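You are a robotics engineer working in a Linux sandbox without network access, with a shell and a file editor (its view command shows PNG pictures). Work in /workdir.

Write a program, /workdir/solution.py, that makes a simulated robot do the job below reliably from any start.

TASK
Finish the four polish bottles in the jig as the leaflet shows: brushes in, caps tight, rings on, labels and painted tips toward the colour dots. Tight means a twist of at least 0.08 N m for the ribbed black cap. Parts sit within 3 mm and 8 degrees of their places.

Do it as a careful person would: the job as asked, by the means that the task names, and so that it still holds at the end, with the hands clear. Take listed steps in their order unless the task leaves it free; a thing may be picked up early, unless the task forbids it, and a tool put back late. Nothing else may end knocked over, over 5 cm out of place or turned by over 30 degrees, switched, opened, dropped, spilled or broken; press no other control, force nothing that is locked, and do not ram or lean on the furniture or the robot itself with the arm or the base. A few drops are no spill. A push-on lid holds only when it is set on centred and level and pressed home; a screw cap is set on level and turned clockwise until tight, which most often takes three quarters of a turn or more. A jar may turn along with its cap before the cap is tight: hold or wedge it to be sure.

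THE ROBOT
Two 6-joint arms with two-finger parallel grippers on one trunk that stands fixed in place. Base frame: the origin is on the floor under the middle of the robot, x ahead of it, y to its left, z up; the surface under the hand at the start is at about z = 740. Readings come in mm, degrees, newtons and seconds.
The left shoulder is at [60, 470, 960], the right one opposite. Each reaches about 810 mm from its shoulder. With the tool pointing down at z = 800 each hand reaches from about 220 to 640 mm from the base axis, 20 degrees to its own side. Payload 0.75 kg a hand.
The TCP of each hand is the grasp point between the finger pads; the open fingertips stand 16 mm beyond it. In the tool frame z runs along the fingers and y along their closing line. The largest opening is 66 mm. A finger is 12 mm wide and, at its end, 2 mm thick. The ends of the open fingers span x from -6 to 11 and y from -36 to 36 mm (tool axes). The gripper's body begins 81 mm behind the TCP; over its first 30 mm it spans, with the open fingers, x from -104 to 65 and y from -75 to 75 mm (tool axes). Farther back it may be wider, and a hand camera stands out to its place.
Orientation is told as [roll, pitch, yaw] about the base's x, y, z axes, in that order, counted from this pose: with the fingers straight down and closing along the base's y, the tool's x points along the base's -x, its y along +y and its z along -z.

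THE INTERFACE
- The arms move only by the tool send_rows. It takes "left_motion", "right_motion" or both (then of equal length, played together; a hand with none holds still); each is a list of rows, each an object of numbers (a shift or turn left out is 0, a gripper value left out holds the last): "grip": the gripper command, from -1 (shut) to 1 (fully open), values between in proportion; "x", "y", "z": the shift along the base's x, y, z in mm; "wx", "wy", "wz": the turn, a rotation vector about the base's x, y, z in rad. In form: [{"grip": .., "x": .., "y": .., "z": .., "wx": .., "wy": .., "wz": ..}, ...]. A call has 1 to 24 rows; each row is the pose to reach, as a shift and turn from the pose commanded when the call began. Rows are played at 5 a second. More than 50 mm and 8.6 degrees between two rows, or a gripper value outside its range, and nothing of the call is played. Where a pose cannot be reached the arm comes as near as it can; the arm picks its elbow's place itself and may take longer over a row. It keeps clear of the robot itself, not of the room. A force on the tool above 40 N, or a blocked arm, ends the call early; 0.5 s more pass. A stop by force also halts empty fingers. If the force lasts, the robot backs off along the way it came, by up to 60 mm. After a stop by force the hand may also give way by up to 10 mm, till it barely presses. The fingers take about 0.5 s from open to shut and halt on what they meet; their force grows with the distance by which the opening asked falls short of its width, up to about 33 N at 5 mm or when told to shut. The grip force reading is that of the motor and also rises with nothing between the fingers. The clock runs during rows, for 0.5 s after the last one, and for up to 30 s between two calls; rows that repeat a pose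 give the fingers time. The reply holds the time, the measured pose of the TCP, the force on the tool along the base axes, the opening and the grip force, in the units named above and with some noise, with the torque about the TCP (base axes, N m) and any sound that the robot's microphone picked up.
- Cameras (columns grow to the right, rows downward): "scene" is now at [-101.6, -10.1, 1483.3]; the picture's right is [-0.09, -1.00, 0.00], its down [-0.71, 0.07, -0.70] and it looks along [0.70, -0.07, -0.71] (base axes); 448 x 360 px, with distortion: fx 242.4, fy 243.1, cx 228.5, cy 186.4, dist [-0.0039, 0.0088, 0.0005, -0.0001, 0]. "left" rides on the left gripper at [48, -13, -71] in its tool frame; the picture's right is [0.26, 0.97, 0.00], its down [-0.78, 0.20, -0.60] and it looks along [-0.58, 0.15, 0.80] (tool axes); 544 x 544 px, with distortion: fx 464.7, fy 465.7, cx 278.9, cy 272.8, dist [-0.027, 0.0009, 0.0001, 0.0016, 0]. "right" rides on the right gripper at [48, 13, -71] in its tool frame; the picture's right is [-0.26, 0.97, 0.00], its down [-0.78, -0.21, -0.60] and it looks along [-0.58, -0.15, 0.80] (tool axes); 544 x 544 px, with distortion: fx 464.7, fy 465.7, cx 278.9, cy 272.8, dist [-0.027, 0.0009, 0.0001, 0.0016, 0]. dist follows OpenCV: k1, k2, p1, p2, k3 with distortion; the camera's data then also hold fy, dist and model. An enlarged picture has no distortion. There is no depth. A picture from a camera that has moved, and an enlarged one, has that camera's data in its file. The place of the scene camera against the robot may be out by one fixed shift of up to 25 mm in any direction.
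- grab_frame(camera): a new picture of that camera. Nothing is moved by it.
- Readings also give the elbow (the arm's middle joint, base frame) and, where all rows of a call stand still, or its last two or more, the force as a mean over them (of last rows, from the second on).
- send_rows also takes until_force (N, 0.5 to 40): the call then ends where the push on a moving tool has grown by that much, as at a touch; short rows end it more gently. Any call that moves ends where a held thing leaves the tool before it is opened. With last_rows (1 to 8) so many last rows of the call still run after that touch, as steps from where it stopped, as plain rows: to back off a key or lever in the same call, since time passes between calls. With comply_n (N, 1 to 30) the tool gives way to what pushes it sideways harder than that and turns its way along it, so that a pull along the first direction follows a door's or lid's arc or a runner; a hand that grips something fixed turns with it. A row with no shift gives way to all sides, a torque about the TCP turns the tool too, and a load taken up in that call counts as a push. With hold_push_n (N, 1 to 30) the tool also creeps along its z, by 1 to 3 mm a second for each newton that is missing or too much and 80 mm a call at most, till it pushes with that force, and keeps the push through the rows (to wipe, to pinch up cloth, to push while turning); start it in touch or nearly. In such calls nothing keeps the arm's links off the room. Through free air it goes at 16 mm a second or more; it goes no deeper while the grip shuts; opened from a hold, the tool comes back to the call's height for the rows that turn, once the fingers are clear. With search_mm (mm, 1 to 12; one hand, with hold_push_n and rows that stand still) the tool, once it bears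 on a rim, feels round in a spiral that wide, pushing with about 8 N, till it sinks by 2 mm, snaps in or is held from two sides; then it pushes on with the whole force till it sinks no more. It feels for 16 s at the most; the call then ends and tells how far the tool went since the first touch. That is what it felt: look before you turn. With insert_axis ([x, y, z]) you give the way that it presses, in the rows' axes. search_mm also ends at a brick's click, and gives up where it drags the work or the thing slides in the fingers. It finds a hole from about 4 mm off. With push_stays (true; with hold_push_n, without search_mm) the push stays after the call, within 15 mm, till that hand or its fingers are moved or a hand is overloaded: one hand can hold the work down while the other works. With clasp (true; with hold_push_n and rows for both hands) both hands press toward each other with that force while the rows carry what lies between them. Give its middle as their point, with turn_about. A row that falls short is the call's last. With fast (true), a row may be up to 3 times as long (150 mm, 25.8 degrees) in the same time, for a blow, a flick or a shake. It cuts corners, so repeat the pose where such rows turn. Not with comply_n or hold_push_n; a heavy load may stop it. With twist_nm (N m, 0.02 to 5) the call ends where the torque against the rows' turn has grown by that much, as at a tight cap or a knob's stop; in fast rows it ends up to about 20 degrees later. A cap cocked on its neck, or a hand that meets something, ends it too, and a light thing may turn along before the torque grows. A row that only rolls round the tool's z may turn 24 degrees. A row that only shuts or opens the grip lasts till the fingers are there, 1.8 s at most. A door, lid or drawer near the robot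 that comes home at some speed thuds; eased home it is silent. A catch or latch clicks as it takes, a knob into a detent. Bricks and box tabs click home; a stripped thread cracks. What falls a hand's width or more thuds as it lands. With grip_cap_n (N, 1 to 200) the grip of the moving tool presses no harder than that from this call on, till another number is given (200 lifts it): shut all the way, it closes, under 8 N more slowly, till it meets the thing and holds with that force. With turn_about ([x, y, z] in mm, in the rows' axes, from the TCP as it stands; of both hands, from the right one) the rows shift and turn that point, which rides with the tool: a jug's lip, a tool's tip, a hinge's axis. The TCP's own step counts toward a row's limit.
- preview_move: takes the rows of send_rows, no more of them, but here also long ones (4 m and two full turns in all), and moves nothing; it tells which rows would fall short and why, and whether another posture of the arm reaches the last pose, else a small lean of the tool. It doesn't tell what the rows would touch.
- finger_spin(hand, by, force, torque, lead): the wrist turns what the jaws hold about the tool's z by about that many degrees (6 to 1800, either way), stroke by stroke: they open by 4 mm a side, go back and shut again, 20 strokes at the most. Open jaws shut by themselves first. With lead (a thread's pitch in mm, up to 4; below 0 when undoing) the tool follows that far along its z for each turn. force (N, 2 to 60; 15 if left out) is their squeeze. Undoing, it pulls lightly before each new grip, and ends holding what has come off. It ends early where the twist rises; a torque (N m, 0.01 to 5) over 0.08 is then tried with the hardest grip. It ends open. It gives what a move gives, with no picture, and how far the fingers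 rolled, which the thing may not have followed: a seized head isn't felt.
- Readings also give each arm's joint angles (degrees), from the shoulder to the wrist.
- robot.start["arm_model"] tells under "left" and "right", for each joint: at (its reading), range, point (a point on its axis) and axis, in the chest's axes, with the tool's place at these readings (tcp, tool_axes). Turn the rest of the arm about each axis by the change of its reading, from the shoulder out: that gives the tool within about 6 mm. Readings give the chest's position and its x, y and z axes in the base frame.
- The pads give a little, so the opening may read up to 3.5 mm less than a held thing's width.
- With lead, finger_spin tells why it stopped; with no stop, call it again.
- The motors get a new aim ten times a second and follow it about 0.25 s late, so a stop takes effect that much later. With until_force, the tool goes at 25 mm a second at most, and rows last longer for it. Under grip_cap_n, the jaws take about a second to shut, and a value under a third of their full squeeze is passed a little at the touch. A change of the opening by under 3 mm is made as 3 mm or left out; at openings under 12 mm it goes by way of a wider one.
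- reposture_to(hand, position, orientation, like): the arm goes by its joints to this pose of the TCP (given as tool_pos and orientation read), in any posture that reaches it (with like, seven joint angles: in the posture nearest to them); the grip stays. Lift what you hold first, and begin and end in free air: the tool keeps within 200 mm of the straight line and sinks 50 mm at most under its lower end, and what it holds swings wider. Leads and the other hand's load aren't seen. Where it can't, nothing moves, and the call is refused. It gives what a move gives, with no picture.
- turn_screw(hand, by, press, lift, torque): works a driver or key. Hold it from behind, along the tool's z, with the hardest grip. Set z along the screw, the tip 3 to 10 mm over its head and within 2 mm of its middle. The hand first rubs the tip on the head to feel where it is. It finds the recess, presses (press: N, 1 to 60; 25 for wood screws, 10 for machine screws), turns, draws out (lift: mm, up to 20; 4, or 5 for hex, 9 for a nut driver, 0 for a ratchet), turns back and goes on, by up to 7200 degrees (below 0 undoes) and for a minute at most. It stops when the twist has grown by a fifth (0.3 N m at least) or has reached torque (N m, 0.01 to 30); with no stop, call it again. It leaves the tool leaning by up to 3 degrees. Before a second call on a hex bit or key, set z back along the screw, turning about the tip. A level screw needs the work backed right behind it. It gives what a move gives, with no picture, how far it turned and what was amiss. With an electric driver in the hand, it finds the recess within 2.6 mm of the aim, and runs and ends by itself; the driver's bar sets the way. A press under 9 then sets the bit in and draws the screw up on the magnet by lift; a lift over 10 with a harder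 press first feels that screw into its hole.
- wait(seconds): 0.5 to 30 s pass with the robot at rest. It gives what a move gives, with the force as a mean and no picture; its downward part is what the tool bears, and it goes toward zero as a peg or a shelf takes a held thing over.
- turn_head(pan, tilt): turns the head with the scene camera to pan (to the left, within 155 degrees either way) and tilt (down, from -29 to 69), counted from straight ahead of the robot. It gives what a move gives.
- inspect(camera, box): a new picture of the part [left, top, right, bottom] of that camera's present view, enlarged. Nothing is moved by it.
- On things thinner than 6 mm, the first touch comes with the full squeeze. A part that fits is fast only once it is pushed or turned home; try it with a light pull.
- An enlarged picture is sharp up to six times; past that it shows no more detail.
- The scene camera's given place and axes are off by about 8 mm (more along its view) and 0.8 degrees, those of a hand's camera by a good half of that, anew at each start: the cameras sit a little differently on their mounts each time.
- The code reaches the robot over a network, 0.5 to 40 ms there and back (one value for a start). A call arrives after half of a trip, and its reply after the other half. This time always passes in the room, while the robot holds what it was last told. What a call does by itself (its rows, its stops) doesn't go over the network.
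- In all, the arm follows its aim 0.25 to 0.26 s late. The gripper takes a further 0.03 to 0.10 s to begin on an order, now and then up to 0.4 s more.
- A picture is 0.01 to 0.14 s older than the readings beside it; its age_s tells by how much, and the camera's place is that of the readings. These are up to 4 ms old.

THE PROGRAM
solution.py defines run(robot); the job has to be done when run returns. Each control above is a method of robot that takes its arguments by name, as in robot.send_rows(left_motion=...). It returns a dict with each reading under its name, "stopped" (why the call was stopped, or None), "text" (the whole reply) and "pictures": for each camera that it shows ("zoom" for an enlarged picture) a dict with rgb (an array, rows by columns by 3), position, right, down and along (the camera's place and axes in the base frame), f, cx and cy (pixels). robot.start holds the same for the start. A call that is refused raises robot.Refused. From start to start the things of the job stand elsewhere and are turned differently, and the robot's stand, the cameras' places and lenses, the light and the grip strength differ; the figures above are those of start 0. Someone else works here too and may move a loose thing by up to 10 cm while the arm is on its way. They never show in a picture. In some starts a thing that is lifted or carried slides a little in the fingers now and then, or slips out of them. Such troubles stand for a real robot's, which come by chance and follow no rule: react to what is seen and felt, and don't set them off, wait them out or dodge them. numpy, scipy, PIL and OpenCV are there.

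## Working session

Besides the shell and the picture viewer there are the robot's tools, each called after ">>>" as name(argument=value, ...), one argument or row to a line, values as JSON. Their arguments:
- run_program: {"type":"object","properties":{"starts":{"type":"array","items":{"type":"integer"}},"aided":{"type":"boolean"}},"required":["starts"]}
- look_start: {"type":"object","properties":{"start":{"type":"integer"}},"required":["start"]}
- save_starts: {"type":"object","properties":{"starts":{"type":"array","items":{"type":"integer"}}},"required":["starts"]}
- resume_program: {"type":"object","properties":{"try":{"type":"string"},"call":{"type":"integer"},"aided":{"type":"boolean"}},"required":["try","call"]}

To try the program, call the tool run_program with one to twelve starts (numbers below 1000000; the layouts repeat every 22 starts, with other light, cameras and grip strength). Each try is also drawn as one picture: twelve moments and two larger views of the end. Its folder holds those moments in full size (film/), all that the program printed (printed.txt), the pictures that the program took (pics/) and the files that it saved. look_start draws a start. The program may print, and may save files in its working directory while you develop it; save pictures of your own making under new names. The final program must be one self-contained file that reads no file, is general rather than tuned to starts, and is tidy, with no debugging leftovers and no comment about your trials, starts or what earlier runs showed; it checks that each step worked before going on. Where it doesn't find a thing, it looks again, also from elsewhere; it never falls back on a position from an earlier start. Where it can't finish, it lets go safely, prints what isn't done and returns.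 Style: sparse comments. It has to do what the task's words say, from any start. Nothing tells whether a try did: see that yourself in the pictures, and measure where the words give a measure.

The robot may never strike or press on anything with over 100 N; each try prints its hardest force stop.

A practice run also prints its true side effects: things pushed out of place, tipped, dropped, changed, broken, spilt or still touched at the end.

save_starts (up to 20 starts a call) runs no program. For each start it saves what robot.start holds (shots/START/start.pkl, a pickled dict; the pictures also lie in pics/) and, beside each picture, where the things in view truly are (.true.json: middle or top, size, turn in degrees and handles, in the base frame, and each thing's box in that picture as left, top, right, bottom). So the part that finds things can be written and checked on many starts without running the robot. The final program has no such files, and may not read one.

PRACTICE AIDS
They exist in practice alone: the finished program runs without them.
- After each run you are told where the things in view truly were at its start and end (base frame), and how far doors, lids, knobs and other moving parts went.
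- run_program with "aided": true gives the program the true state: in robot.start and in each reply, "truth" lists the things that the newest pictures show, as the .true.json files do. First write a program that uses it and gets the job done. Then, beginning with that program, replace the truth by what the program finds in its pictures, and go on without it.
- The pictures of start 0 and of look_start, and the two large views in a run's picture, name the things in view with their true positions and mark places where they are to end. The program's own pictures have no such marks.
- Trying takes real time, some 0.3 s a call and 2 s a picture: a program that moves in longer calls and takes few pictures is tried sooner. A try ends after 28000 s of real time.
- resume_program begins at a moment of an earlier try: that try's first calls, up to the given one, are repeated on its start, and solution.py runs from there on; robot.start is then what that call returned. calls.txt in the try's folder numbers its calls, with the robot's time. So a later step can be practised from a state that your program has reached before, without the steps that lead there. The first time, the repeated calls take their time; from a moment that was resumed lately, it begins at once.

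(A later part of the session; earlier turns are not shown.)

```bash
cd /workdir && cat src/50_bench.py
```

```text
# -------------------------------------------------------- looking and moving

class Part(Body):
    """A thing to be placed. It is oriented once its label or its open end is known."""

    def __init__(self, shape, T):
        super().__init__(shape, T)
        self.kind, self.colour = shape.name, shape.tone
        self.located, self.oriented = False, self.kind in ("ring", "brush")
        self.slot, self.done, self.tries, self.grasped, self.views = None, False, 0, 0, []

    @property
    def racked(self):
        return self.kind == "brush" and self.slot is None and self.T[2, 2] > 0.9


AREA = Shape("area", [Solid(lathe((120, 0), (120, 10)))])


def shape_of(kind, slot):
    return {"bottle": bottle(COLOURS[slot]), "ring": ring(COLOURS[slot]), "cap": CAP, "brush": BRUSH}[kind]


class Bench:
    """The robot, what it knows of the things on the table, and how it gets about."""

    def __init__(self, robot):
        self.robot = robot
        self.head = Head(robot)
        self.arms = self.left, self.right = Arm(robot, "left"), Arm(robot, "right")
        self.calibration = Calibration([self.head, *self.arms])
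        self.jig, self.boards, self.parts, self.fixtures = None, [], [], [STAND]
        self.limits = np.array([(200, -450), (790, 540)], float)
        self.random, self.lost, self.trouble = np.random.default_rng(0), None, None
        self.disproved, self.doubted = [], []

    def supports(self):
        return self.boards + [self.jig] * (self.jig is not None)

    def things(self, *but):
        held = [arm.load for arm in self.arms]
        return [body for body in self.supports() + self.parts if body not in (*but, *held)]

    def obstacles(self, *but):
        return self.fixtures + self.things(*but)

    def nearer(self, at):
        return min(self.arms, key=lambda arm: norm(at - arm.shoulder))

    # ---- moving

    def riders(self, arm):
        """Points of the hand and its load."""
        load = [apply(arm.held, arm.load.shape.surface)] if arm.load else []
        return np.vstack([hand_points(arm.opening), *load])

    def travel(self, arm, q, hold):
        groups = [self.obstacles()] + [[CLUTTER]] * (arm.load is None)
        if not arm.follow(arm.sweep(*route(arm, q, self.riders(arm), groups)), hold=hold):
            raise Trouble(f"the {arm.name} arm was stopped: {arm.stopped}")

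    def go(self, arm, q, hold=2):
        self.park(self.right if arm is self.left else self.left, 330)
        self.travel(arm, q, hold)

    def park(self, arm, unless_beyond=np.inf):
        T = pose((300, 450 * arm.side, 930), aim(-10 * arm.side))
        if arm.tool()[1, 3] * arm.side < unless_beyond and norm(arm.miss(T)) > 30:
            self.travel(arm, arm.joints(T), 0)

    def overlook(self, at, span):
        """A picture by the scene camera with the arms out of the way."""
        for arm in self.arms:
            self.park(arm)
        return self.head.look(np.array(at, float), span)

    def watch(self, arm, body, earlier=(), wanted=None, distances=(170, 220, 280)):
        """Looks at a thing from a new side, if possible from one of the wanted directions."""
        q, poses, eyes = (np.concatenate(column) for column in
                          zip(*[viewpoints(arm, body.at, distance) for distance in distances]))
        toward = unit(eyes - body.at)
        cost = np.abs(angle(toward, Z) - 42) / 25 + norm(eyes - body.at) / 200 + norm(q - arm.q) / 250
        cost += 0.3 * self.random.random(len(cost))
        for view in earlier:
            cost += 2 * ramp(angle(toward, view.eye - body.at), 55, 10)
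        if wanted is not None:
            cost += 3 * ramp((toward @ wanted.T).max(1), 0.6, 0.2)
        order = np.argsort(cost)[:600]
        order = order[room(poses[order], hand_points(66), self.obstacles() + [CLUTTER], 15) > 12][:60]
        if not len(order):
            raise Trouble(f"no view of the {body.shape.name}")
        points = apply(body.T, body.shape.surface[::7])
        best = min(order, key=lambda i: cost[i] + 4 * hidden(eyes[i], points, self.things(body)).mean())
        if arm.opening < 60:
            arm.set_opening(66, 1)
        self.go(arm, q[best])
        return arm.look(body.at, body.shape.radius + 35)

    def scan(self, at):
        return self.watch(self.nearer(at), Body(AREA, pose(at)), distances=(300,))

    # ---- landmarks

    def find_jig(self, near=None):
        """Looks for the jig with the scene camera and, failing that, with the hands' cameras."""
        places = [near] * (near is not None) + [(520, 40), (350, 0), (520, 200), (520, -150)]
        last = self.jig.T if self.jig else None
        filled = [part.slot for part in self.parts if part.kind == "bottle" and part.slot is not None]
        for count, at in enumerate(places + [(260, 0), (260, -150), (260, 150), (420, 0)] * bool(self.jig)):
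            at = np.r_[at, JIG_TOP]
            view = self.overlook(at, 190) if count < len(places) else self.scan(at)
            for T in [spot_jig(view)] + [last, spot_jig(view, filled=filled)] * bool(filled):
                if T is not None:
                    self.jig = self.jig or Body(JIG, T)
                    self.put_jig(T)
                    self.calibration.mark(self.jig)
                    if self.sight_jig(self.head.look(self.jig.at, 165) if count < len(places) else view, learn=True):
                        return
            if last is not None:
                self.put_jig(last)
        raise Trouble("the jig is not in sight")

    def put_jig(self, T):
        self.jig.T = flat(*T[:2, 3], JIG_TOP, heading(T[:3, 0]))
        for part in self.parts:
            if part.slot is not None:
                part.T = self.jig.T @ part.seat

    def sight_jig(self, view, hiding=(), learn=False):
        """The fit of the jig in a picture, or None. It goes into the calibration or else into the jig's pose."""
        cov = view.camera.doubt(view.q, self.jig.at) + spread(6, 6, 1.5, 0.1, 0.1, 2)
        others = self.things(self.jig) + list(hiding)
        fit = max((Fit([view], JIG, self.jig.T, cov, others, reach, start) for start, reach in
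                   ((spot_jig(view, self.jig.T, cov), 2.5), (None, 6))), key=lambda fit: fit.score)
        if fit.score < (0.6 if fit.count >= 40 else 0.75) or fit.count < 20:
            return None
        if learn:
            self.calibration.add(view, fit, self.jig)
        self.put_jig(self.jig.T if learn else fit.T)
        return fit

    def sight_fingers(self, view):
        """Finds how the camera sits on the hand from where the fingers show."""
        arm = view.camera
        screens, view.screens = view.screens, []
        fit = max((Fit([view], screens[0].shape, arm.tool(), spread(6, 6, 6, 0.5, 0.5, 0.5), (), 3.5, arm.tool() @ pose(d))
                   for d in grid(*[(-6, 0, 6)] * 3)), key=lambda fit: fit.score)
        view.screens = screens
        if fit.score > 0.88:
            self.calibration.add(view, fit)
            arm.sighted = True

    def calibrate(self, arm, count):
        """Looks at the jig, each time from where the arm's pose is least certain."""
        if arm.opening < 60:
            arm.set_opening(66, 1)
        for _ in range(2 * count + 1):
            options = []
            for along, distance in ((-50, 170), (50, 170), (0, 240)):
                at = apply(self.jig.T, (along, 0, 0))
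                q, poses, eyes = viewpoints(arm, at, distance)
                across = np.abs(poses[:, :3, 1] @ self.jig.T[:3, 0])
                keep = np.flatnonzero((across < 0.75) & (eyes[:, 2] > at[2] + 0.55 * distance))
                keep = self.random.permutation(keep)[:60]
                keep = keep[room(poses[keep], hand_points(66), self.obstacles() + [CLUTTER]) > 28]
                options += [(np.linalg.slogdet(arm.doubt(q[i], at))[1] - norm(q[i] - arm.q) / 150, q[i]) for i in keep]
            if not options:
                break
            self.go(arm, max(options, key=lambda option: option[0])[1])
            view = arm.look()
            if not arm.sighted:
                self.sight_fingers(view)
            count -= bool(self.sight_jig(view, learn=True))
            if count == 0:
                return
        raise Trouble(f"the {arm.name} hand gets no good view of the jig")

    def find_board(self, shape, side):
        last = next((board for board in self.boards if board.shape is shape), None)
        if last:
            fit = Fit([self.overlook(last.at, 160)], shape, last.T, spread(4, 4, 2, 0.3, 0.3, 1), [self.jig], 3)
            if fit.score > 0.45 and norm(gap(fit.T, last.T)) < 8:
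                return last
        for at, span in (((580, 290 * side), 200), ((520, 250 * side), 260), ((640, 330 * side), 260)):
            fit = spot_board(self.overlook((*at, TABLE), span), shape, [self.jig], last)
            if fit:
                view = self.head.look(fit.T[:3, 3], 160)
                fit = Fit([view], shape, fit.T, spread(8, 8, 4, 0.5, 0.5, 2), [self.jig], 5)
                board = Body(shape, flat(*fit.T[:2, 3], TABLE + 8, heading(fit.T[:3, 0])))
                self.calibration.mark(board)
                self.calibration.add(view, fit, board)
                return board
        if not last:
            raise Trouble("a board is not in sight")
        return last

    def find_boards(self):
        """Finds the two boards and, from them, the leaflet behind, the other job to the right and the wall."""
        self.boards = [self.find_board(BOTTLE_BOARD, 1), self.find_board(BRUSH_BOARD, -1)]
        rack = self.boards[1]
        self.parts = [part for part in self.parts if not part.racked]
        self.parts += [Part(BRUSH, pose(at)) for at in racked_brushes(self.head.look(rack.at, 160), rack.T)]
        if len(self.fixtures) == 1:
            (back, left), right = self.boards[0].at[:2] + (164, 30), rack.at[1] - 205
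            leaflet = np.vstack([grid((back, 950), (-700, left), (TABLE,)), grid((back + 130, 950), (-700, left), (1000,))])
            self.fixtures += [Body(Shape("fixture", [Solid(leaflet)]), np.eye(4)),
                              fixture((200, 800), (-700, right - 15), (700, 830)),
                              fixture((-200, 950), (left + 285, 900), (700, 1400))]
            self.limits = np.array([(120, right), (back + 40, left + 260)])

    def sight_boards(self, view):
        """Corrects the boards, and the loose things around them, by the edges in a close picture."""
        for board in self.boards:
            fit = max((Fit([view], board.shape, board.T, spread(5, 5, 1, 0.2, 0.2, 1), self.things(board), reach)
                       for reach in (4, 10)), key=lambda fit: fit.score)
            if fit.score > 0.6 and fit.count >= 14:
                change = flat(*fit.T[:2, 3], board.at[2], heading(fit.T[:3, 0])) @ inv(board.T)
                for body in [part for part in self.parts if part.slot is None and norm(part.at - board.at) < 200] + [board]:
                    body.T = change @ body.T

    # ---- parts

    def seek(self, view, shape, most):
        """Adds things of that shape where the picture has patches of its tone that nothing known accounts for."""
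        tried, found = [], []
        thick = int(10 * view.scale(view.on_level(view.size / 2, TABLE))) if shape is CAP else 1
        tone, least, largest, span = ("black", 12, 130, 0) if shape is BRUSH else (shape.tone, 110, 5000, 24)
        for _ in range(most):
            known = [apply(body.T, solid.points) for body in self.parts for solid in body.shape.solids
                     if tone in (solid.tone, "black")]
            known += [apply(self.jig.T, mark.points) for mark in JIG.marks[1:]]
            uv, area = view.blobs(tone, 12, known, thick)
            places = view.on_level(uv, TABLE + 18)
            size = area / view.scale(places) ** 2
            inside = np.all((places[:, :2] > self.limits[0]) & (places[:, :2] < self.limits[1]), 1)
            for place in places[inside & (size > least) & (size < largest)]:
                if all(norm(place - other) > 4 for other, _ in tried):
                    tried.append((place, detect([view], shape, place, span, self.things(), self.supports())))
            fits = [fit for _, fit in tried if fit and fit.score > 0.5 and fit.count > 25
                    and all(norm(fit.T[:3, 3] - part.at) > 15 for part in self.parts + self.disproved
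                            if (part.kind, part.colour) == (shape.name, shape.tone))]
            if not fits:
                break
            found.append(Part(shape, max(fits, key=lambda fit: fit.score).T))
            self.parts.append(found[-1])
        return found

    def missing(self, kind=None):
        """Shapes of the things not yet found, with their numbers."""
        wanted = [(shape_of(kind, slot), 1) for kind in ("bottle", "ring") for slot in range(4)]
        wanted += [(CAP, 4), (BRUSH, 4)]
        counts = [(shape, count - sum((part.kind, part.colour) == (shape.name, shape.tone) for part in self.parts))
                  for shape, count in wanted]
        return [(shape, count) for shape, count in counts if count > 0 and kind in (None, shape.name)]

    def survey(self, kind=None):
        """Looks over the table till all the things, or those of one kind, are found."""
        self.find_boards()
        left, right = (board.at[:2] for board in self.boards)
        tiles = [left, right - (40, 20), (560, 30), (340, -230), (340, 270), (320, 20), (660, -260), (600, 430)]
        for at in [self.lost] * (self.lost is not None) + tiles:
            wanted = self.missing(kind)
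            view = wanted and self.overlook((*at, TABLE + 15), 165)
            for shape, count in wanted:
                self.seek(view, shape, count)
        for board, kinds in zip(self.boards, (("bottle", "ring"), ("cap",))):
            wanted = [(shape, count) for shape, count in self.missing(kind) if shape.name in kinds]
            view = wanted and self.scan(board.at)
            for shape, count in wanted:
                self.seek(view, shape, count)

    def search(self, kind):
        """Looks for things of one kind with the hands' cameras, first around the place where one was lost."""
        places = grid((230, 370, 510, 650), range(-350, 491, 140), [TABLE + 10])
        if self.lost is not None:
            places = np.vstack([np.r_[self.lost, TABLE + 10], places[np.argsort(norm(places[:, :2] - self.lost))]])
        wanted = self.missing(kind)
        for at in places:
            view = self.scan(at)
            if any([self.seek(view, shape, count) for shape, count in wanted]):
                return

    def reconsider(self, kind):
        """Looks once more, also at the places where a close look has found nothing."""
        self.disproved = []
        self.survey(kind)

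    def locate(self, part):
        """Measures a loose part from two or more sides, till its label or its open end is known."""
        arm, shape, views = self.nearer(part.at), part.shape, []
        others, signs, fit = self.things(part), np.zeros(4), None
        for _ in range(4):
            wanted = None
            if not part.oriented and fit:
                wanted = (np.array([-quarter(part.T, k)[:3, 1] for k in range(4) if signs[k] > -0.5])
                          if part.kind == "bottle" else np.outer((-1, 1), part.T[:3, 2]))
                if len(views) >= 2 and wanted[:, 2].max() < -0.5:
                    break
            views.insert(0, self.watch(arm, part, views, wanted))
            self.sight_boards(views[0])
            span = 8 if fit else 16
            fit = (detect_racked(views, part.at, span, self.boards[1]) if part.racked
                   else detect(views, shape, part.at, span, others, self.supports(), [part.T]))
            if not fit or fit.score < 0.4:
                fit = None
                if len(views) >= 2:
                    break
                continue
            if part.racked:
                step = fit.T[:3, 3] - part.at
                for body in [self.boards[1]] + [other for other in self.parts if other.racked]:
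                    body.T = shifted(body.T, step * (1, 1, 0))
            part.T, part.oriented = fit.T, part.kind in ("ring", "brush")
            signs = self.orient(part, views, fit.poses)
            if len(views) >= 2 and part.oriented and fit.score > 0.6:
                break
        if not fit or fit.score < 0.5:
            self.parts.remove(part)
            self.disproved.append(part)
            self.lost = part.at[:2]
            raise Trouble(f"the {part.kind} is not where it was seen")
        part.located, part.views = True, views

    def orient(self, part, views, poses):
        """Turns the part's frame to where the pictures show the label or the open end."""
        others = self.things(part)
        if part.kind == "cap":
            signs = sum(bore_signs(view, T, others) for view, T in zip(views, poses))
            part.oriented = abs(signs[0] - signs[1]) > 0.6
            part.T = turned_over(part.T) if signs[1] > signs[0] + 0.1 else part.T
        elif part.kind == "bottle":
            signs = sum(label_signs(view, T, part.colour, others) for view, T in zip(views, poses))
            best, second = np.sort(signs)[:-3:-1]
            part.oriented = best - second > 0.6 and best > -0.3
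            if part.oriented:
                part.T = quarter(part.T, signs.argmax())
        else:
            return None
        return signs
```

```bash
cd /workdir && sed -n 1,300p src/60_job.py
```

```text
# ----------------------------------------------------------------- the job

STEPS = ("bottle", "brush", "cap", "ring")
TIGHT = 0.08
THREAD = 8.0
SHORTFALLS = {"bottle": 4.0, "brush": 4.0, "cap": 9.0, "ring": 32.0}
SNAGS = {"bottle": (0, 0), "brush": (0, 0), "cap": (3, 10), "ring": (12, 41)}
SEATS = {"bottle": 0.0, "brush": 11.4, "cap": 38.0, "ring": 17.0}
STROKES = {"bottle": POCKET_DEPTH, "brush": 39.0, "cap": 18.0, "ring": 38.0}
ENDS = {"bottle": -24.0, "brush": -26.0, "cap": -18.0, "ring": -5.0}


def lift_of(part):
    """How far a part has to rise before it is free."""
    return 52.0 if part.racked or (part.kind == "ring" and part.at[2] > JIG_TOP + 12) else 25.0


def leans(part):
    return part.kind == "cap" and 0.2 < abs(part.T[2, 2]) < 0.95


class Job(Bench):
    def prepare(self):
        self.find_jig()
        for arm in self.arms:
            self.calibrate(arm, 3)
        self.survey()

    def bring_jig(self):
        """Draws the jig to where the arms can work upright over it."""
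        pulls = 0
        while remoteness(state_of(self.jig.T)) > (20 if pulls else 30) and pulls < 7:
            slots = [slot for slot in range(4) if all(part.slot != slot for part in self.parts)]
            loose = [body for body in self.things(self.jig) if getattr(body, "slot", None) is None]
            number, slot, end = plan_pull(self.jig.T, slots, loose + [STAND])
            self.pull(self.arms[number], slot, end)
            pulls += 1
        if pulls:
            for arm in self.arms:
                self.calibrate(arm, 3)

    def pull(self, arm, slot, end):
        """Hooks the shut fingers into a pocket and draws it to a point."""
        def hook(at, height):
            out = (at - arm.shoulder[:2])
            R = aim(heading(out), np.degrees(np.arcsin(np.clip((norm(out) - 570) / 200, 0, 0.6))))
            return pose(np.r_[at, JIG_TOP + height] - R @ (PAD[0], 0, 12), R)

        self.go(arm, arm.joints(hook(apply(self.jig.T, POCKETS[slot])[:2], 55)))
        if not self.sight_jig(arm.look()):
            return self.find_jig(self.jig.at[:2])
        start = apply(self.jig.T, POCKETS[slot])[:2]
        arm.set_opening(0, 2)
        arm.line(hook(start, 22), 12)
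        arm.settle(hook(start, 12), within=2)
        arm.line(hook(start, -7), 6)
        if arm.miss(hook(start, -7))[2] > -6:
            end = end + unit(end - start) * 11
            for at in np.linspace(start, end, int(norm(end - start) / 30) + 2)[1:]:
                goal = hook(at, -7)
                step = arm.miss(goal) * (1, 1, 0.7, 1, 1, 1)
                if norm(step[:2]) > 55 or not arm.nudge(step, rows=4):
                    break
            arm.nudge(np.r_[unit(start - end) * 8, 0, 0, 0, 0])
        arm.slack, arm.order = np.zeros(6), arm.nominal(arm.q + sag(arm.q))
        arm.follow(arm.sweep(raised(arm, arm.q, 60)))
        arm.set_opening(66, 0)
        self.find_jig(dragged(state_of(self.jig.T)[None], POCKETS[[slot]], end[None], 95)[-1, 0, :2])

    # ---- taking a part

    def spots(self, arm, part):
        """Free places on the table where the arm can change its grasp."""
        places = grid(range(270, 421, 25), np.arange(190, 431, 25) * arm.side, [TABLE + 4])
        places = places[np.abs(norm((places - arm.shoulder)[:, :2]) - 375) < 45]
        free = distances(places, self.obstacles(part), 95, -np.inf)
        free += 40 * (part.grasped > 2) * self.random.random(len(free))
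        first = free.argmax()
        second = np.argmax(free - 30 * ramp(norm(places - places[first]), 90, 30))
        return places[[first, second], :2]

    def goals(self, kind, slot, base=None):
        """The poses in which a part counts as placed."""
        if base is None:
            base = self.jig.T @ pose(BOTTLE_SEATS[slot])
        spins = around(15) if kind in ("brush", "cap") else [0]
        return np.array([flat(*base[:2, 3], base[2, 3] + SEATS[kind], heading(self.jig.T[:3, 0]) + spin) for spin in spins])

    def placed(self, kind, slot):
        return next((part for part in self.parts if (part.kind, part.slot) == (kind, slot)), None)

    def plan(self, part, slot, direct=True):
        goals = self.goals(part.kind, slot)
        if not part.oriented:
            goals = np.array([quarter(goals[0], k) for k in range(4)])
        for slant in (0, 10, 20):
            moves = [plan_move(arm, part, goals, self.spots(arm, part), self.obstacles(part), lift_of(part), slant,
                               direct and part.oriented)
                     for arm in self.arms if norm(part.at - arm.shoulder) < 800]
            if any(moves):
                return min(filter(None, moves), key=lambda move: move.cost)
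        part.located = False
        raise Trouble(f"no way to grasp the {part.kind}")

    def faces_front(self, view, part, T):
        """Whether nothing in a picture speaks against the label being on the -y side."""
        signs = label_signs(view, T, part.colour, self.things(part))
        return signs[0] > signs[1:].max() - 0.5

    def pick(self, part, move):
        arm = move.arm
        stand_off = part.T @ move.reach @ pose(Z * -45)
        wide = room(stand_off[None], hand_points(66), self.obstacles())[0] > 12
        if abs(arm.opening - (66 if wide else move.opening)) > 3:
            arm.set_opening(66 if wide else move.opening, 1)
        self.go(arm, arm.joints(stand_off))
        view = arm.look(part.at, part.shape.radius + 25)
        level = levelled(part.shape, part.T, 2) is not None
        cov = spread(5, 5, 2.5, *[0.7 if level else 4] * 2, 5)
        fit = max((Fit([view] + part.views, part.shape, part.T, cov, self.things(part), reach) for reach in (2.5, 6)),
                  key=lambda fit: fit.score)
        if not fit.count or fit.scores[0] < (0.4 if part.kind == "brush" else 0.5):
            part.located = False
            raise Trouble(f"the {part.kind} has moved")
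        part.T = fit.T
        if part.kind == "bottle" and part.oriented and not self.faces_front(view, part, fit.T):
            part.located = part.oriented = False
            raise Trouble("the label is on another side")
        tool = part.T @ move.reach
        if abs(arm.opening - move.opening) > 3:
            arm.set_opening(move.opening, 1)
        arm.line(tool @ pose(Z * -32), 12, hold=0)
        arm.settle(tool @ pose(Z * -26), onward=tool[:3, 2], within=1.2, tries=3)
        part.located, part.views = False, []
        if not arm.line(tool, 6, free=False):
            raise Trouble("the hand met something")
        for _ in range(2):
            miss = arm.miss(tool)
            if abs(miss[2]) > 1.5 or norm(miss[:2]) > 2.5:
                arm.nudge(np.r_[np.clip(miss[:3], -5, 5) * 0.8, 0, 0, 0])
        before = arm.tool()
        arm.set_opening(0, 3)
        if abs(arm.opening - move.width + 1) > 3.5:
            raise Trouble(f"the fingers missed the {part.kind}")
        arm.load, arm.held = part, inv(move.grasp)
        part.grasped += 1
        arm.held[[0, 2], 3] += apply(inv(before), part.at)[[0, 2]] - inv(move.reach)[[0, 2], 3]
        self.lift(arm, lift_of(part))

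    def lift(self, arm, height):
        up = arm.tool(raised(arm, arm.q, height))
        if not arm.line(up, 8):
            raise Trouble(f"the {arm.name} arm was stopped: {arm.stopped}")

    def sight_load(self, arm, view, tool=None):
        """Measures how the part sits in the fingers, in which it may have slid or swung."""
        def fit_from(step, reach):
            fit = Fit([view], part.shape, tool @ moved(arm.held, step, PAD), axes @ spread(3, 0.5, 3, 1.5, 6, 1.5) @ axes.T,
                      (), reach)
            fit.worth = fit.score * (fit.count >= 28) - 0.05 * any(step) - abs(step[4]) / 500
            return fit

        part, tool = arm.load, arm.tool() if tool is None else tool
        axes = block_diag(tool[:3, :3], tool[:3, :3])
        steps = np.vstack([grid([0], [0], [0], [0], range(-77, 78, 7), [0]), np.c_[circle(7, 0, 6)[:, [0, 2, 1]], np.zeros((6, 3))]])
        fit = max([fit_from(np.zeros(6), 2)] + [fit_from(step, 4.5) for step in steps], key=lambda fit: fit.worth)
        if fit.worth < (0.6 if part.kind == "brush" else 0.45):
            return None
        arm.held = inv(tool) @ fit.T
        return fit

    def show_load(self, arm):
        """Turns the side of the fingers to the scene camera and measures the load in its picture."""
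        at = np.array([380, 150 * arm.side, 930])
        tools, sight = poses_from(at, POSTURES), unit(self.head.place(None)[:3, 3] - at) @ POSTURES
        costs = strain(arm, tools) - 6 * np.abs(sight[:, 1]) + 10 * ramp(sight[:, 2], -0.35, -0.6)
        self.go(arm, arm.joints(tools[costs.argmin()]))
        view = self.head.look(at, 70)
        hand = Fit([view], fingers(arm.opening), arm.tool(), spread(4, 4, 4, 0.7, 0.7, 0.7), (), 8)
        view.screens = [Body(hand.shape, hand.T)]
        return hand.score > 0.5 and self.sight_load(arm, view, hand.T)

    # ---- putting it down

    def lower(self, arm, T, point, beyond=2.0, press=6.0):
        """Goes down till a little beyond a pose or till it bears on something; tells how far it fell short."""
        for count in range(24):
            miss, push = arm.miss(T, point), arm.push()
            if miss[2] > beyond or push > press or (push > 2 and arm.force[2] > 14):
                break
            step = min(np.clip(-miss[2] / 2, 2.5, 4 + 2 * count), press + 2 - push) + max(-push, 0) / 2
            if not arm.nudge(np.r_[miss[:2] * 0.5 * (push < 3), -step, miss[3:] * 0.3], point, int(step / 3) + 1):
                break
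        return -arm.miss(T, point)[2]

    def let_go(self, arm):
        part = arm.load
        part.T, arm.load = arm.tool() @ arm.held, None
        arm.nudge(np.r_[0, 0, max(arm.push(), 0) + 3, 0, 0, 0])
        arm.set_opening(arm.opening + 13, 2)
        self.lift(arm, 45)

    def easiest(self, arm, targets):
        """That one of the poses to which the held part is brought most easily."""
        tools = targets @ inv(arm.held)
        costs = strain(arm, tools) + np.minimum(strain(arm, tools, HOVER), 20)
        if np.isinf(costs.min(initial=np.inf)):
            raise Trouble(f"the {arm.load.kind} cannot be put there with this grasp")
        best = np.argsort(costs)[:8]
        return targets[min(best, key=lambda i: costs[i] / 2 + min(crowding(tools[i], arm.opening - 5, self.obstacles(), Z * 40)[0], 9))]

    def set_down(self, arm, target=None):
        part = arm.load
        if target is None:
            spots, R = self.spots(arm, part), (arm.tool() @ arm.held)[:3, :3]
            targets = stages(part, spots)
            if np.isinf(strain(arm, targets @ inv(arm.held)).min()):
                targets = np.array([resting(part, spot, turn(Z * yaw) @ R) for spot in spots for yaw in around(18)])
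            target = self.easiest(arm, targets)
        self.go(arm, arm.joints(shifted(target @ inv(arm.held), Z * 25)))
        self.sight_load(arm, arm.look())
        tool = target @ inv(arm.held)
        arm.line(shifted(tool, Z * 7))
        self.lower(arm, tool, arm.held[:3, 3], 3, 4)
        self.let_go(arm)
        R = frame_with_z(target[:3, 2] * (1, 1, 0) + X / 10, Z) if part.kind == "brush" else target[:3, :3]
        part.T = resting(part, part.at[:2], R)
        part.located = part.oriented and part.kind != "brush"

    def sight_stack(self, view, slot, hiding=()):
        """The pose that a picture gives to the place of a slot's bottle, or None."""
        seen = self.sight_jig(view, hiding)
        if not seen:
            return None
        base = self.placed("bottle", slot)
        if not base:
            return seen.T @ pose(BOTTLE_SEATS[slot])
        others = self.things(base) + list(hiding)
        fit = Fit([view], base.shape, seen.T @ base.seat, spread(1, 1, 0.3, 0.3, 0.3, 2.5), others, 2.5)
        return fit.T if fit.score > 0.5 else seen.T @ base.seat

    def outlook(self, arm, gate, slot):
        """Joint angles near a pose at which the slot and enough of the jig show past the fingers and their load."""
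        own = np.vstack([circle(r, z, 8, POCKETS[slot]) for r, z in ((15, 20), (6, 32), (20, 0))])
        marks = apply(self.jig.T, np.vstack([own] + [mark.points for mark in JIG.marks]))
        shifts = np.vstack([Z * 8] + [circle(r, z, 8) for r, z in ((22, 12), (44, 18), (44, 45), (70, 45))])
        tools = poses_from(gate[:3, 3] + shifts, gate[:3, :3])
        q, costs = arm.joints(tools), norm(shifts) / 200
        costs += 5 * ramp(room(tools, self.riders(arm), self.obstacles()), 8, 4) + 10 * ~within_limits(q)
        for i, tool in enumerate(tools):
            screens = [Body(fingers(arm.opening), tool), Body(arm.load.shape, tool @ arm.held), STAND]
            shown = np.all(np.abs(arm.pixel(apply(arm.tool() @ inv(tool), marks)) / arm.size - 0.5) < 0.5, 1)
            shown &= ~hidden(apply(tool, arm.mount()[:3, 3]), marks, screens)
            costs[i] += 1 - shown[:len(own)].mean() + ramp(shown[len(own):].sum(), 130, 50)
        return q[costs.argmin()]

    def rock(self, arm, T, point):
        """Keeps a light push on a part that has snagged and works it sideways till it sinks on."""
        back = unit(arm.miss(T, point)[:2])
        aside = back[::-1] * (1, -1)
        for step in (back * 6, aside * 5, aside * -10, aside * 5 - back * 11, back * 5):
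            before = arm.miss(T, point)[2]
            arm.nudge(np.r_[step, arm.push() - 5, 0, 0, 0], point, 3)
            if arm.miss(T, point)[2] > before + 2:
                return True
        return False

    def take_aim(self, arm, slot, above):
        """Brings the held part near its place and measures both; tells the tool pose that seats it."""
        part, shown = arm.load, False
        for _ in range(3):
            held, target = arm.held, self.easiest(arm, self.goals(part.kind, slot))
            self.go(arm, self.outlook(arm, shifted(target @ inv(held), above), slot))
            view = arm.look()
            if not (self.sight_load(arm, view) or shown):
                shown = True
                self.show_load(arm)
            elif norm(gap(arm.held, held)[3:]) < 8:
                load = Body(part.shape, arm.tool() @ arm.held)
                base = self.sight_stack(view, slot, [load])
                if base is None:
                    raise Trouble("the jig has moved")
                goals = self.goals(part.kind, slot, base)
                return goals[np.argmax(goals[:, :3, 0] @ load.T[:3, 0])] @ inv(arm.held)
        raise Trouble(f"the {part.kind} does not stay put in the fingers")

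    def insert(self, arm, slot):
        """Lowers the held part into its place and lets it go."""
        part, kind = arm.load, arm.load.kind
        above = Z * (STROKES[kind] + 4)
        for _ in range(3):
            tool = self.take_aim(arm, slot, above)
            point = apply(arm.held, Z * ENDS[kind])
            arm.line(shifted(tool, above + Z * 10), hold=0)
            arm.settle(shifted(tool, above), point)
            short = self.lower(arm, tool, point)
            for _ in range(3):
                if SNAGS[kind][0] < short < SNAGS[kind][1] and not arm.dropped():
```

```bash
cd /workdir && sed -n 301,540p src/60_job.py; cat build.py; cat dev/log.py dev/trace.py; cat sm
```

```text
                    self.rock(arm, tool, point)
                    short = self.lower(arm, tool, point)
            if short < SHORTFALLS[kind] or arm.dropped():
                part.slot, part.seat = slot, inv(self.jig.T) @ self.goals(kind, slot)[0]
                self.let_go(arm)
                return self.put_jig(self.jig.T)
            arm.line(shifted(tool, above + Z * 10))
        raise Trouble(f"the {kind} does not go in")

    def confirm(self, part):
        """Looks whether a part sits in its place and faces the right way; if not, it counts as loose again."""
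        arm, views, fit = self.nearer(part.at), [], None
        front = -self.jig.T[None, :3, 1] if part.kind == "bottle" else None
        for _ in range(3):
            views.append(self.watch(arm, part, views, front))
            base = self.sight_stack(views[-1], part.slot)
            if base is None:
                continue
            goal = self.goals(part.kind, part.slot, base)[0]
            cov = spread(1, 1, 3, 3, 3, 12 if part.kind == "ring" else 3)
            fit = max((Fit(views[-1:], part.shape, goal, cov, self.things(part), reach) for reach in (2, 5)),
                      key=lambda fit: fit.score)
            off = gap(fit.T, goal)
            if (fit.score > 0.55 and norm(off[:3]) < 2.3 and norm(off[3:5]) < 6 and (abs(off[5]) < 5 or part.kind == "brush")
                    and (front is None or self.faces_front(views[-1], part, fit.T))):
                part.done = True
                return
        if fit is None:
            raise Trouble("the jig has moved")
        if fit.score < 0.55 or part.kind == "brush":
            self.doubt(part)
        part.slot, part.T, part.views = None, fit.T, views[-1:]
        part.located = part.oriented = part.kind == "ring"
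        raise Trouble(f"the {part.kind} does not sit right")

    def doubt(self, part):
        """Looks elsewhere for a part that does not show in its place. If it is not found, it gets another check."""
        self.parts.remove(part)
        self.lost, part.tries, known = part.at[:2], part.tries + 1, list(self.parts)
        self.survey(part.kind)
        for other in [other for other in self.parts if other not in known and not other.racked]:
            self.attempt(self.locate, other)
        (self.parts if self.missing(part.kind) and part.tries < 3 else self.doubted).append(part)
        raise Trouble(f"the {part.kind} does not show in its place")

    # ---- screwing the caps down

    def sight_cap(self, view, cap):
        """The place of a cap's bottle in a picture and the pose of the cap, which may be cocked."""
        base = self.sight_stack(view, cap.slot)
        if base is None:
            raise Trouble("the jig has moved")
        at = base[:3, 3]
        guesses = [pose(at + Z * height) for height in (31, 38)]
        guesses += [moved(pose(at + Z * (39 + lean / 4)), np.r_[0, 0, 0, axis], at + Z * (21 + lean / 4))
                    for lean in (11, 21, 31) for axis in circle(lean, 0, 3 + lean // 2)]
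        fits = [Fit([view], CAP, T, spread(1, 1, 3, 4, 4, 1), self.things(cap), 3) for T in guesses]
        fit = max(fits, key=lambda fit: fit.score - angle(fit.T[:3, 2], Z) / 250)
        if fit.score < 0.45:
            self.doubt(cap)
        return at, fit.T

    def grip_cap(self, arm, at, roll):
        """Rolls the open fingers back and shuts them on the cap."""
        arm.set_opening(36, 2)
        arm.roll(roll - arm.q[5])
        arm.nudge(np.r_[(at - apply(arm.tool(), Z * 8)) * 0.7, 0, 0, 0])
        arm.set_opening(0, 3)
        if abs(arm.opening - 19) > 3:
            raise Trouble("the fingers missed the cap")

    def stroke(self, arm, idle):
        """Turns the cap till the wrist's range ends or the twist rises; tells the second highest rise."""
        rises = []
        while arm.q[5] < (160 if rises else 140) and len(rises) < 7:
            if not arm.roll(6 if rises else 16, sink=0 if rises else 0.15):
                raise Trouble(f"the {arm.name} arm was stopped: {arm.stopped}")
            rise = arm.twist - np.median(idle)
            if rises or rise > 1.3 * TIGHT:
                rises.append(rise)
            else:
                idle.append(arm.twist)
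        return sorted(rises + [0.0, 0.0])[-2]

    def screw(self, arm, at):
        """Straightens the cap with two pinches and turns it till the fingers slide on it; tells the twist."""
        idle, twists = [], [0.0]
        for _ in range(5):
            arm.roll(6)
            idle.append(arm.twist)
        for roll in (20, -70):
            self.grip_cap(arm, at, roll)
        for _ in range(7):
            self.grip_cap(arm, at, -158)
            twists.append(self.stroke(arm, idle))
            if max(twists) > 2 * TIGHT or np.sum(np.array(twists) > TIGHT) == 3:
                break
        arm.set_opening(36, 2)
        return max(twists)

    def tighten(self, cap):
        arm = self.nearer(cap.at)
        axes = aim(heading(cap.at - arm.shoulder), 0, 30 * cap.tries)
        arm.set_opening(66, 1)
        self.go(arm, arm.joints(pose(cap.at + Z * 58, axes)))
        base, seen = self.sight_cap(arm.look(), cap)
        at, cocked = base + Z * 41, angle(seen[:3, 2], Z) > 12
        if cocked:
            axes = turn(Z * wrap(heading(seen[:3, 2]) - heading(axes[:, 1]), 180)) @ axes
            arm.line(pose(at + Z * 50, axes))
        arm.settle(pose(at + Z * 38, axes), Z * 8, within=1.0)
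        if not arm.line(pose(at + Z * 8, axes), 6, free=False):
            raise Trouble("the hand met something")
        if cocked:
            arm.set_opening(22, 3)
        twist = self.screw(arm, at)
        self.lift(arm, 50)
        base, seen = self.sight_cap(self.watch(arm, cap), cap)
        if twist < 1.5 * TIGHT or seen[2, 3] - base[2] > 34:
            raise Trouble("the cap is not tight")
        cap.done, cap.seat = True, shifted(cap.seat, -Z * THREAD)
        self.put_jig(self.jig.T)

    # ---- the whole job

    def fetch(self, kind, slot):
        """A loose part for a slot; if none is known, it is looked for."""
        tone = shape_of(kind, slot).tone
        for look in (None, self.survey, self.search, self.reconsider):
            if look:
                look(kind)
            loose = [part for part in self.parts if (part.kind, part.colour, part.slot) == (kind, tone, None)]
            if loose:
                return min(loose, key=lambda part: (part.tries, norm(part.at - self.nearer(part.at).shoulder)))
        self.parts += [part for part in self.doubted if (part.kind, part.slot) == (kind, slot)][-1:]
        raise Trouble(f"no {kind} is in sight")

    def advance(self, kind, slot):
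        """Does the next thing that brings a part to its place."""
        part = self.placed(kind, slot)
        if part:
            return self.tighten(part) if kind == "cap" else self.confirm(part)
        arm = next((arm for arm in self.arms if arm.load), None)
        if arm:
            arm.load.tries += 1
            if arm.load.oriented and arm.load.tries % 3:
                return self.insert(arm, slot)
            arm.load.oriented = False
            return self.set_down(arm)
        part = self.fetch(kind, slot)
        part.tries += 1
        if not part.located:
            self.locate(part)
        move = self.plan(part, slot)
        self.pick(part, move)
        part.tries = 0
        return self.insert(move.arm, slot) if move.final else self.set_down(move.arm, move.target)

    def secure(self, cap):
        """Moves a cap that leans on the rack to the bare table, before a jog can make it roll away."""
        self.locate(cap)
        if leans(cap):
            move = self.plan(cap, 0, direct=False)
            self.pick(cap, move)
            self.set_down(move.arm, move.target)

    def recover(self):
        """Gets the hands free and up, and finds the jig and what has slipped out."""
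        fallen = []
        for arm in self.arms:
            if arm.dropped():
                self.lost = (arm.tool() @ arm.held)[:2, 3]
                fallen.append(arm.load.kind)
                self.parts.remove(arm.load)
                arm.load = None
            if not arm.load and 3 < arm.opening < 56 and arm.grip < -0.9:
                arm.set_opening(arm.opening + 10)
            if arm.tool()[2, 3] < TABLE + 110:
                arm.line(arm.tool(raised(arm, arm.q, 55)))
        before = self.jig.T
        self.find_jig(self.jig.at[:2])
        for kind in fallen:
            self.survey(kind)
        if norm(gap(self.jig.T, before)) > 15 and not any(arm.load for arm in self.arms):
            self.bring_jig()

    def attempt(self, action, *arguments):
        try:
            action(*arguments)
            return True
        except Trouble as trouble:
            self.trouble = trouble
            return False

    def finished(self, kind, slot):
        return getattr(self.placed(kind, slot), "done", False)

    def work(self):
        if not (any(self.attempt(self.prepare) for _ in range(3)) and any(self.attempt(self.bring_jig) for _ in range(4))):
            return
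        for cap in list(filter(leans, self.parts)):
            if not self.attempt(self.secure, cap):
                self.attempt(self.recover)
                self.empty_hands()
        slots = list(range(4))
        for kind in STEPS:
            tries, slot = dict.fromkeys(slots, 0), None
            while pending := [slot for slot in slots if not self.finished(kind, slot) and tries[slot] < 24]:
                if slot not in pending or not (self.placed(kind, slot) or any(arm.load for arm in self.arms)):
                    slot = min(pending, key=lambda slot: tries[slot] // 3)
                tries[slot] += 1
                if not self.attempt(self.advance, kind, slot):
                    tries[slot] += 1
                    any(self.attempt(self.recover) for _ in range(3))
            self.empty_hands()
            slots = [slot for slot in slots if self.finished(kind, slot)]

    def empty_hands(self):
        for arm in self.arms:
            for _ in range(3):
                if arm.load and not self.attempt(self.set_down, arm):
                    self.attempt(self.recover)


def run(robot):
    job = Job(robot)
    job.work()
    job.empty_hands()
    for arm in job.arms:
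        job.attempt(job.park, arm)
    undone = [f"{kind} of the {COLOURS[slot]} place" for kind in STEPS for slot in range(4) if not job.finished(kind, slot)]
    print(f"Not done ({job.trouble}): {', '.join(undone)}." if undone else "All four bottles are finished.")
import sys,glob,os
src=''.join(open(f).read() for f in sorted(glob.glob('/workdir/src/[0-9]*.py')))
for extra in sys.argv[1:]: src+='\n\n'+open('/workdir/dev/'+extra+'.py').read()
open('/workdir/solution.py','w').write(src)
compile(src,'solution.py','exec');print(len(src.splitlines()),'lines')
import pickle, time, traceback, json, sys
np.set_printoptions(precision=2, suppress=True, linewidth=200)
LOG = dict(views=[], truth={}, n=0, t=0)
_out = open('log.txt', 'w')
_t0 = time.time()
def say(*a):
    print(f"[{LOG['n']} {LOG['t']:.0f}s v{len(LOG['views'])}]", *a, file=_out); _out.flush()
class Proxy:
    def __init__(s, robot):
        s.robot = robot; s.start = robot.start; s.Refused = robot.Refused; s.note(robot.start)
    def note(s, r):
        LOG['t'] = r.get('t', LOG['t'])
        if 'truth' in r: LOG['last'] = r['truth']
    def __getattr__(s, name):
        def call(**k):
            r = getattr(s.robot, name)(**k); LOG['n'] += 1; s.note(r)
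            if name == 'send_rows': LOG.setdefault('moves', []).append((LOG['n'], {a: (b[-1] if a.endswith('motion') else b) for a, b in k.items()}, {a: b for a, b in r.items() if a not in ('pictures', 'text', 'truth')}))
            if r.get('stopped'): say('stopped:', r['stopped'])
            for l in r.get('text', '').splitlines():
                if 'sound' in l.lower() or 'hear' in l.lower(): say('text:', l[:200])
            return r
        return call
_look = Camera.look
def look(self, *a, **k):
    v = _look(self, *a, **k); v.n = len(LOG['views'])
    d = dict(n=LOG['n'], cam=self.name, q=self.q, f=v.f, c=v.centre, T=v.T, opening=getattr(self, 'opening', None),
             tool=self.tool() if self.name != 'scene' else None, tag=sys._getframe(1).f_code.co_name, truth=LOG.get('last'), balance=self.balance)
    LOG['views'].append(d)
    return v
Camera.look = look
def record(view, f):
    if f is not None and f.count and hasattr(view, 'n'):
        m = f.source == 0; LOG['views'][view.n].setdefault('fits', []).append((f.shape.name, np.float32(view.project(f.points[m])), np.float32(f.good[m]), f.score))
_Fit = Fit.__init__
def _fit(self, views, *a, **k):
    _Fit(self, views, *a, **k)
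    if sys._getframe(1).f_code.co_name not in ('at_rest', '<listcomp>', 'spot_board', 'fit_from', 'fit_at'): record(views[0], self)
Fit.__init__ = _fit
_detect = detect
def detect(views, *a, **k):
    f = _detect(views, *a, **k); record(views[0], f); return f
class _P(pickle.Pickler):
    def persistent_id(s, o):
        if isinstance(o, Proxy): return 'robot'
        if isinstance(o, (type, Shape)):
            for k, v in globals().items():
                if v is o and k[0] != '_' and (isinstance(o, Shape) or o.__module__ == Body.__module__): return k
        if isinstance(o, View): return 'none'
class _U(pickle.Unpickler):
    def persistent_load(s, k): return s.robot if k == 'robot' else None if k == 'none' else globals()[k]
def save(B, name, quiet=False):
    with open(f"state_{LOG['n']}.pkl", 'wb') as f: _P(f).dump(B)
    if not quiet: say('==', name, 'real %.0f' % (time.time() - _t0)); dump()
def dump(): pickle.dump(LOG, open('log.pkl', 'wb'))
def restore(robot):
    """Resumes from the checkpoint named in dev/resume.txt if the robot's clock has run."""
    if robot.start['t'] < 1: return None
    run, n = open('/workdir/dev/resume.txt').read().split()
    u = _U(open(f'/workdir/runs/{run}/state_{n}.pkl', 'rb')); u.robot = robot; B = u.load(); LOG['n'] = int(n)
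    for arm in B.arms: arm.read(robot.start)
    return B
def traced(cls, name, show=lambda self, a, k, r: ''):
    f = getattr(cls, name)
    def g(self, *a, **k):
        r = f(self, *a, **k)
        text = show(self, a, k, r)
        if text is not None: say(name, text)
        return r
    setattr(cls, name, g)
def brief(T): return f"({T[0,3]:.1f},{T[1,3]:.1f},{T[2,3]:.1f}) yaw {heading(T[:3,0]):.0f} tilt {angle(T[:3,2],Z):.1f}"
def nm(p): return f"{p.colour[:3]}-{p.kind}"
def truth(name, near=None, within=25):
    return [(t['centre'], t['yaw'], t['tilt']) for t in LOG.get('last', []) if name in t['name'] and (near is None or norm(np.array(t['centre']) - near) < within)]
def true_of(p, within=30): return truth({'cap': 'ribbed', 'brush': 'bottle brush', 'ring': f'{p.colour} swatch', 'bottle': f'{p.colour} bottle'}[p.kind], p.at, within if p.kind in ('cap', 'brush') else 999)
traced(Bench, 'find_jig', lambda s, a, k, r: brief(s.jig.T) + f' remote {remoteness(state_of(s.jig.T)):.0f} {truth("capping")}')
traced(Bench, 'sight_jig', lambda s, a, k, r: (f'{a[0].camera.name} FAILED' if not r else None if r.score > .7 and norm(gap(r.T, s.jig.T, apply(r.T, POCKETS[2]))[:3]) < 4 else f'{a[0].camera.name} {r.score:.2f} n{r.count} res {gap(r.T,s.jig.T)}'))
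traced(Bench, 'find_boards', lambda s, a, k, r: ' | '.join(brief(b.T) for b in s.boards) + f' racked {sum(p.racked for p in s.parts)}')
traced(Bench, 'survey', lambda s, a, k, r: f'missing {[(x.name,x.tone,n) for x,n in s.missing()]}')
traced(Bench, 'search', lambda s, a, k, r: f'missing {[(x.name,x.tone,n) for x,n in s.missing()]}')
traced(Bench, 'locate', lambda s, a, k, r: f'{nm(a[0])} {brief(a[0].T)} views {len(a[0].views)} oriented {a[0].oriented} {true_of(a[0])}')
traced(Job, 'pull', lambda s, a, k, r: f'{a[0].name} slot {a[1]} to {a[2]}')
traced(Job, 'plan', lambda s, a, k, r: f'{nm(a[0])} {r.arm.name} final {r.final} cost {r.cost:.1f} w {r.width} open {r.opening:.0f} tilt {angle((a[0].T@r.reach)[:3,2],-Z):.0f}/{angle((r.target@r.grasp)[:3,2],-Z):.0f} to {brief(r.target)}')
traced(Job, 'pick', lambda s, a, k, r: f'{nm(a[0])} {brief(a[0].T)} opening {a[1].arm.opening} held {gap(a[1].arm.held,inv(a[1].grasp))[:3]}')
_sl = Job.sight_load
def sl(self, arm, view, *a):
    h = arm.held; r = _sl(self, arm, view, *a); record(view, r); d = gap(arm.held, h)
    say('sight_load', (f'{r.score:.2f} n{r.count} {np.round(d,1)}' + ' SLID' * bool(norm(d[:3]) > 4 or norm(d[3:]) > 6) if r else 'NONE'), view.camera.name * (view.camera is not arm))
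    if a: say('  load tilt %.1f' % angle((arm.tool() @ arm.held)[:3, 2], Z), (arm.tool() @ arm.held)[:3, 3], truth({'cap': 'ribbed', 'brush': 'bottle brush'}.get(arm.load.kind, arm.load.colour), arm.tool()[:3, 3], 50))
    return r
Job.sight_load = sl
traced(Job, 'lower', lambda s, a, k, r: f'short {r:.1f} miss {np.round(a[0].miss(a[1],a[2]),1)} F {a[0].force}')
traced(Job, 'rock', lambda s, a, k, r: str(r))
traced(Job, 'sight_stack', lambda s, a, k, r: 'FAILED' if r is None else None if norm((inv(s.jig.T)@r)[:3,3]-POCKETS[a[1]]-Z*8) < 2 else f'off jig {(inv(s.jig.T)@r)[:3,3]-POCKETS[a[1]]} yaw {heading((inv(s.jig.T)@r)[:3,0]):.1f}')
traced(Job, 'confirm', lambda s, a, k, r: f'OK {nm(a[0])} {a[0].slot} {true_of(a[0])} jig {truth("capping")}')
_nudge = Arm.nudge
def nudge(self, step, point=PAD, rows=1):
    T = self.tool(); r = _nudge(self, step, point, rows)
    if LOG.get('fine'): say('   ', sys._getframe(1).f_code.co_name, 'step', step[:3], 'went', gap(self.tool(), T, apply(T, point))[:3], 'push %.1f' % self.push(), 'F', self.force)
    return r
Arm.nudge = nudge
_settle = Arm.settle
def settle(self, T, point=PAD, *a, **k):
    n = LOG['n']; _settle(self, T, point, *a, **k); m = self.miss(T, point)
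    if norm(m[:2]) > 1.3 or LOG.get('fine'): say('settle', LOG['n'] - n, np.round(m, 1))
Arm.settle = settle
traced(Job, 'sight_cap', lambda s, a, k, r: f'height {r[1][2,3]-r[0][2]:.1f} lean {angle(r[1][:3,2],Z):.0f} truth {truth("ribbed", r[0]+Z*35)} jig {truth("capping")}')
_screw = Job.screw
def screw(self, arm, at):
    n = LOG['n']; r = _screw(self, arm, at)
    tw = [m[2][arm.name + '_moment'][2] for m in LOG['moves'] if m[0] > n]
    say('screw', '%.2f' % r, 'calls', len(tw), 'idle', tw[:5], 'median %.2f' % np.median(tw), 'last', tw[-9:]); return r
Job.screw = screw
traced(Job, 'stroke', lambda s, a, k, r: f'{r:.2f} q5 {a[0].q[5]:.0f}' if r else None)
_attempt = Job.attempt
def attempt(self, action, *a):
    try: r = _attempt(self, action, *a)
    except Exception: dump(); say('CRASH', traceback.format_exc()); raise
    if not r: say('TROUBLE', action.__name__, [x for x in a if isinstance(x, (str, int))], self.trouble)
    save(self, f'{action.__name__} {[x for x in a if isinstance(x, (str, int))]}', quiet=r and action.__name__ == 'advance' and not self.finished(*a))
    return r
Job.attempt = attempt
_Job, _run = Job, run
def run(robot):
    global Job
    robot = Proxy(robot); B = restore(robot)
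    if B:
        for p in B.parts: p.views = []
        B.prepare = lambda: None
        _init = _Job.__init__
        _Job.__init__ = lambda self, robot: self.__dict__.update({k: v for k, v in B.__dict__.items() if k != 'prepare'})
        _Job.prepare = lambda self: None
    _run(robot); say('END real %.0f cpu %.0f' % (time.time() - _t0, time.process_time())); dump()
#!/bin/bash
# sm N [start]: short summary of a run
n=${1:-$(ls /workdir/runs | sort -n | tail -1 | cut -d_ -f1)}
for d in /workdir/runs/${n}_start${2:-*}; do echo "## $(basename $d) picks $(grep -c '] pick' $d/log.txt) pulls $(grep -c '] pull' $d/log.txt) rocks $(grep -c 'rock True' $d/log.txt)/$(grep -c '] rock' $d/log.txt) twists $(grep '] screw' $d/log.txt | awk '{printf "%s/%s ",$5,$7}') heights $(grep '] sight_cap' $d/log.txt | awk '{printf "%s ",$6}')"
grep -E "TROUBLE|text|SLID|secure|scene$|CRASH|END|Error|missing \[\(" $d/log.txt | tr -s ' ' | cut -c1-${W:-150} | awk '{k=$0; sub(/^\[[^]]*\]/,"",k); if(seen[k]++<2) print}' | head -${N:-14}; done
```

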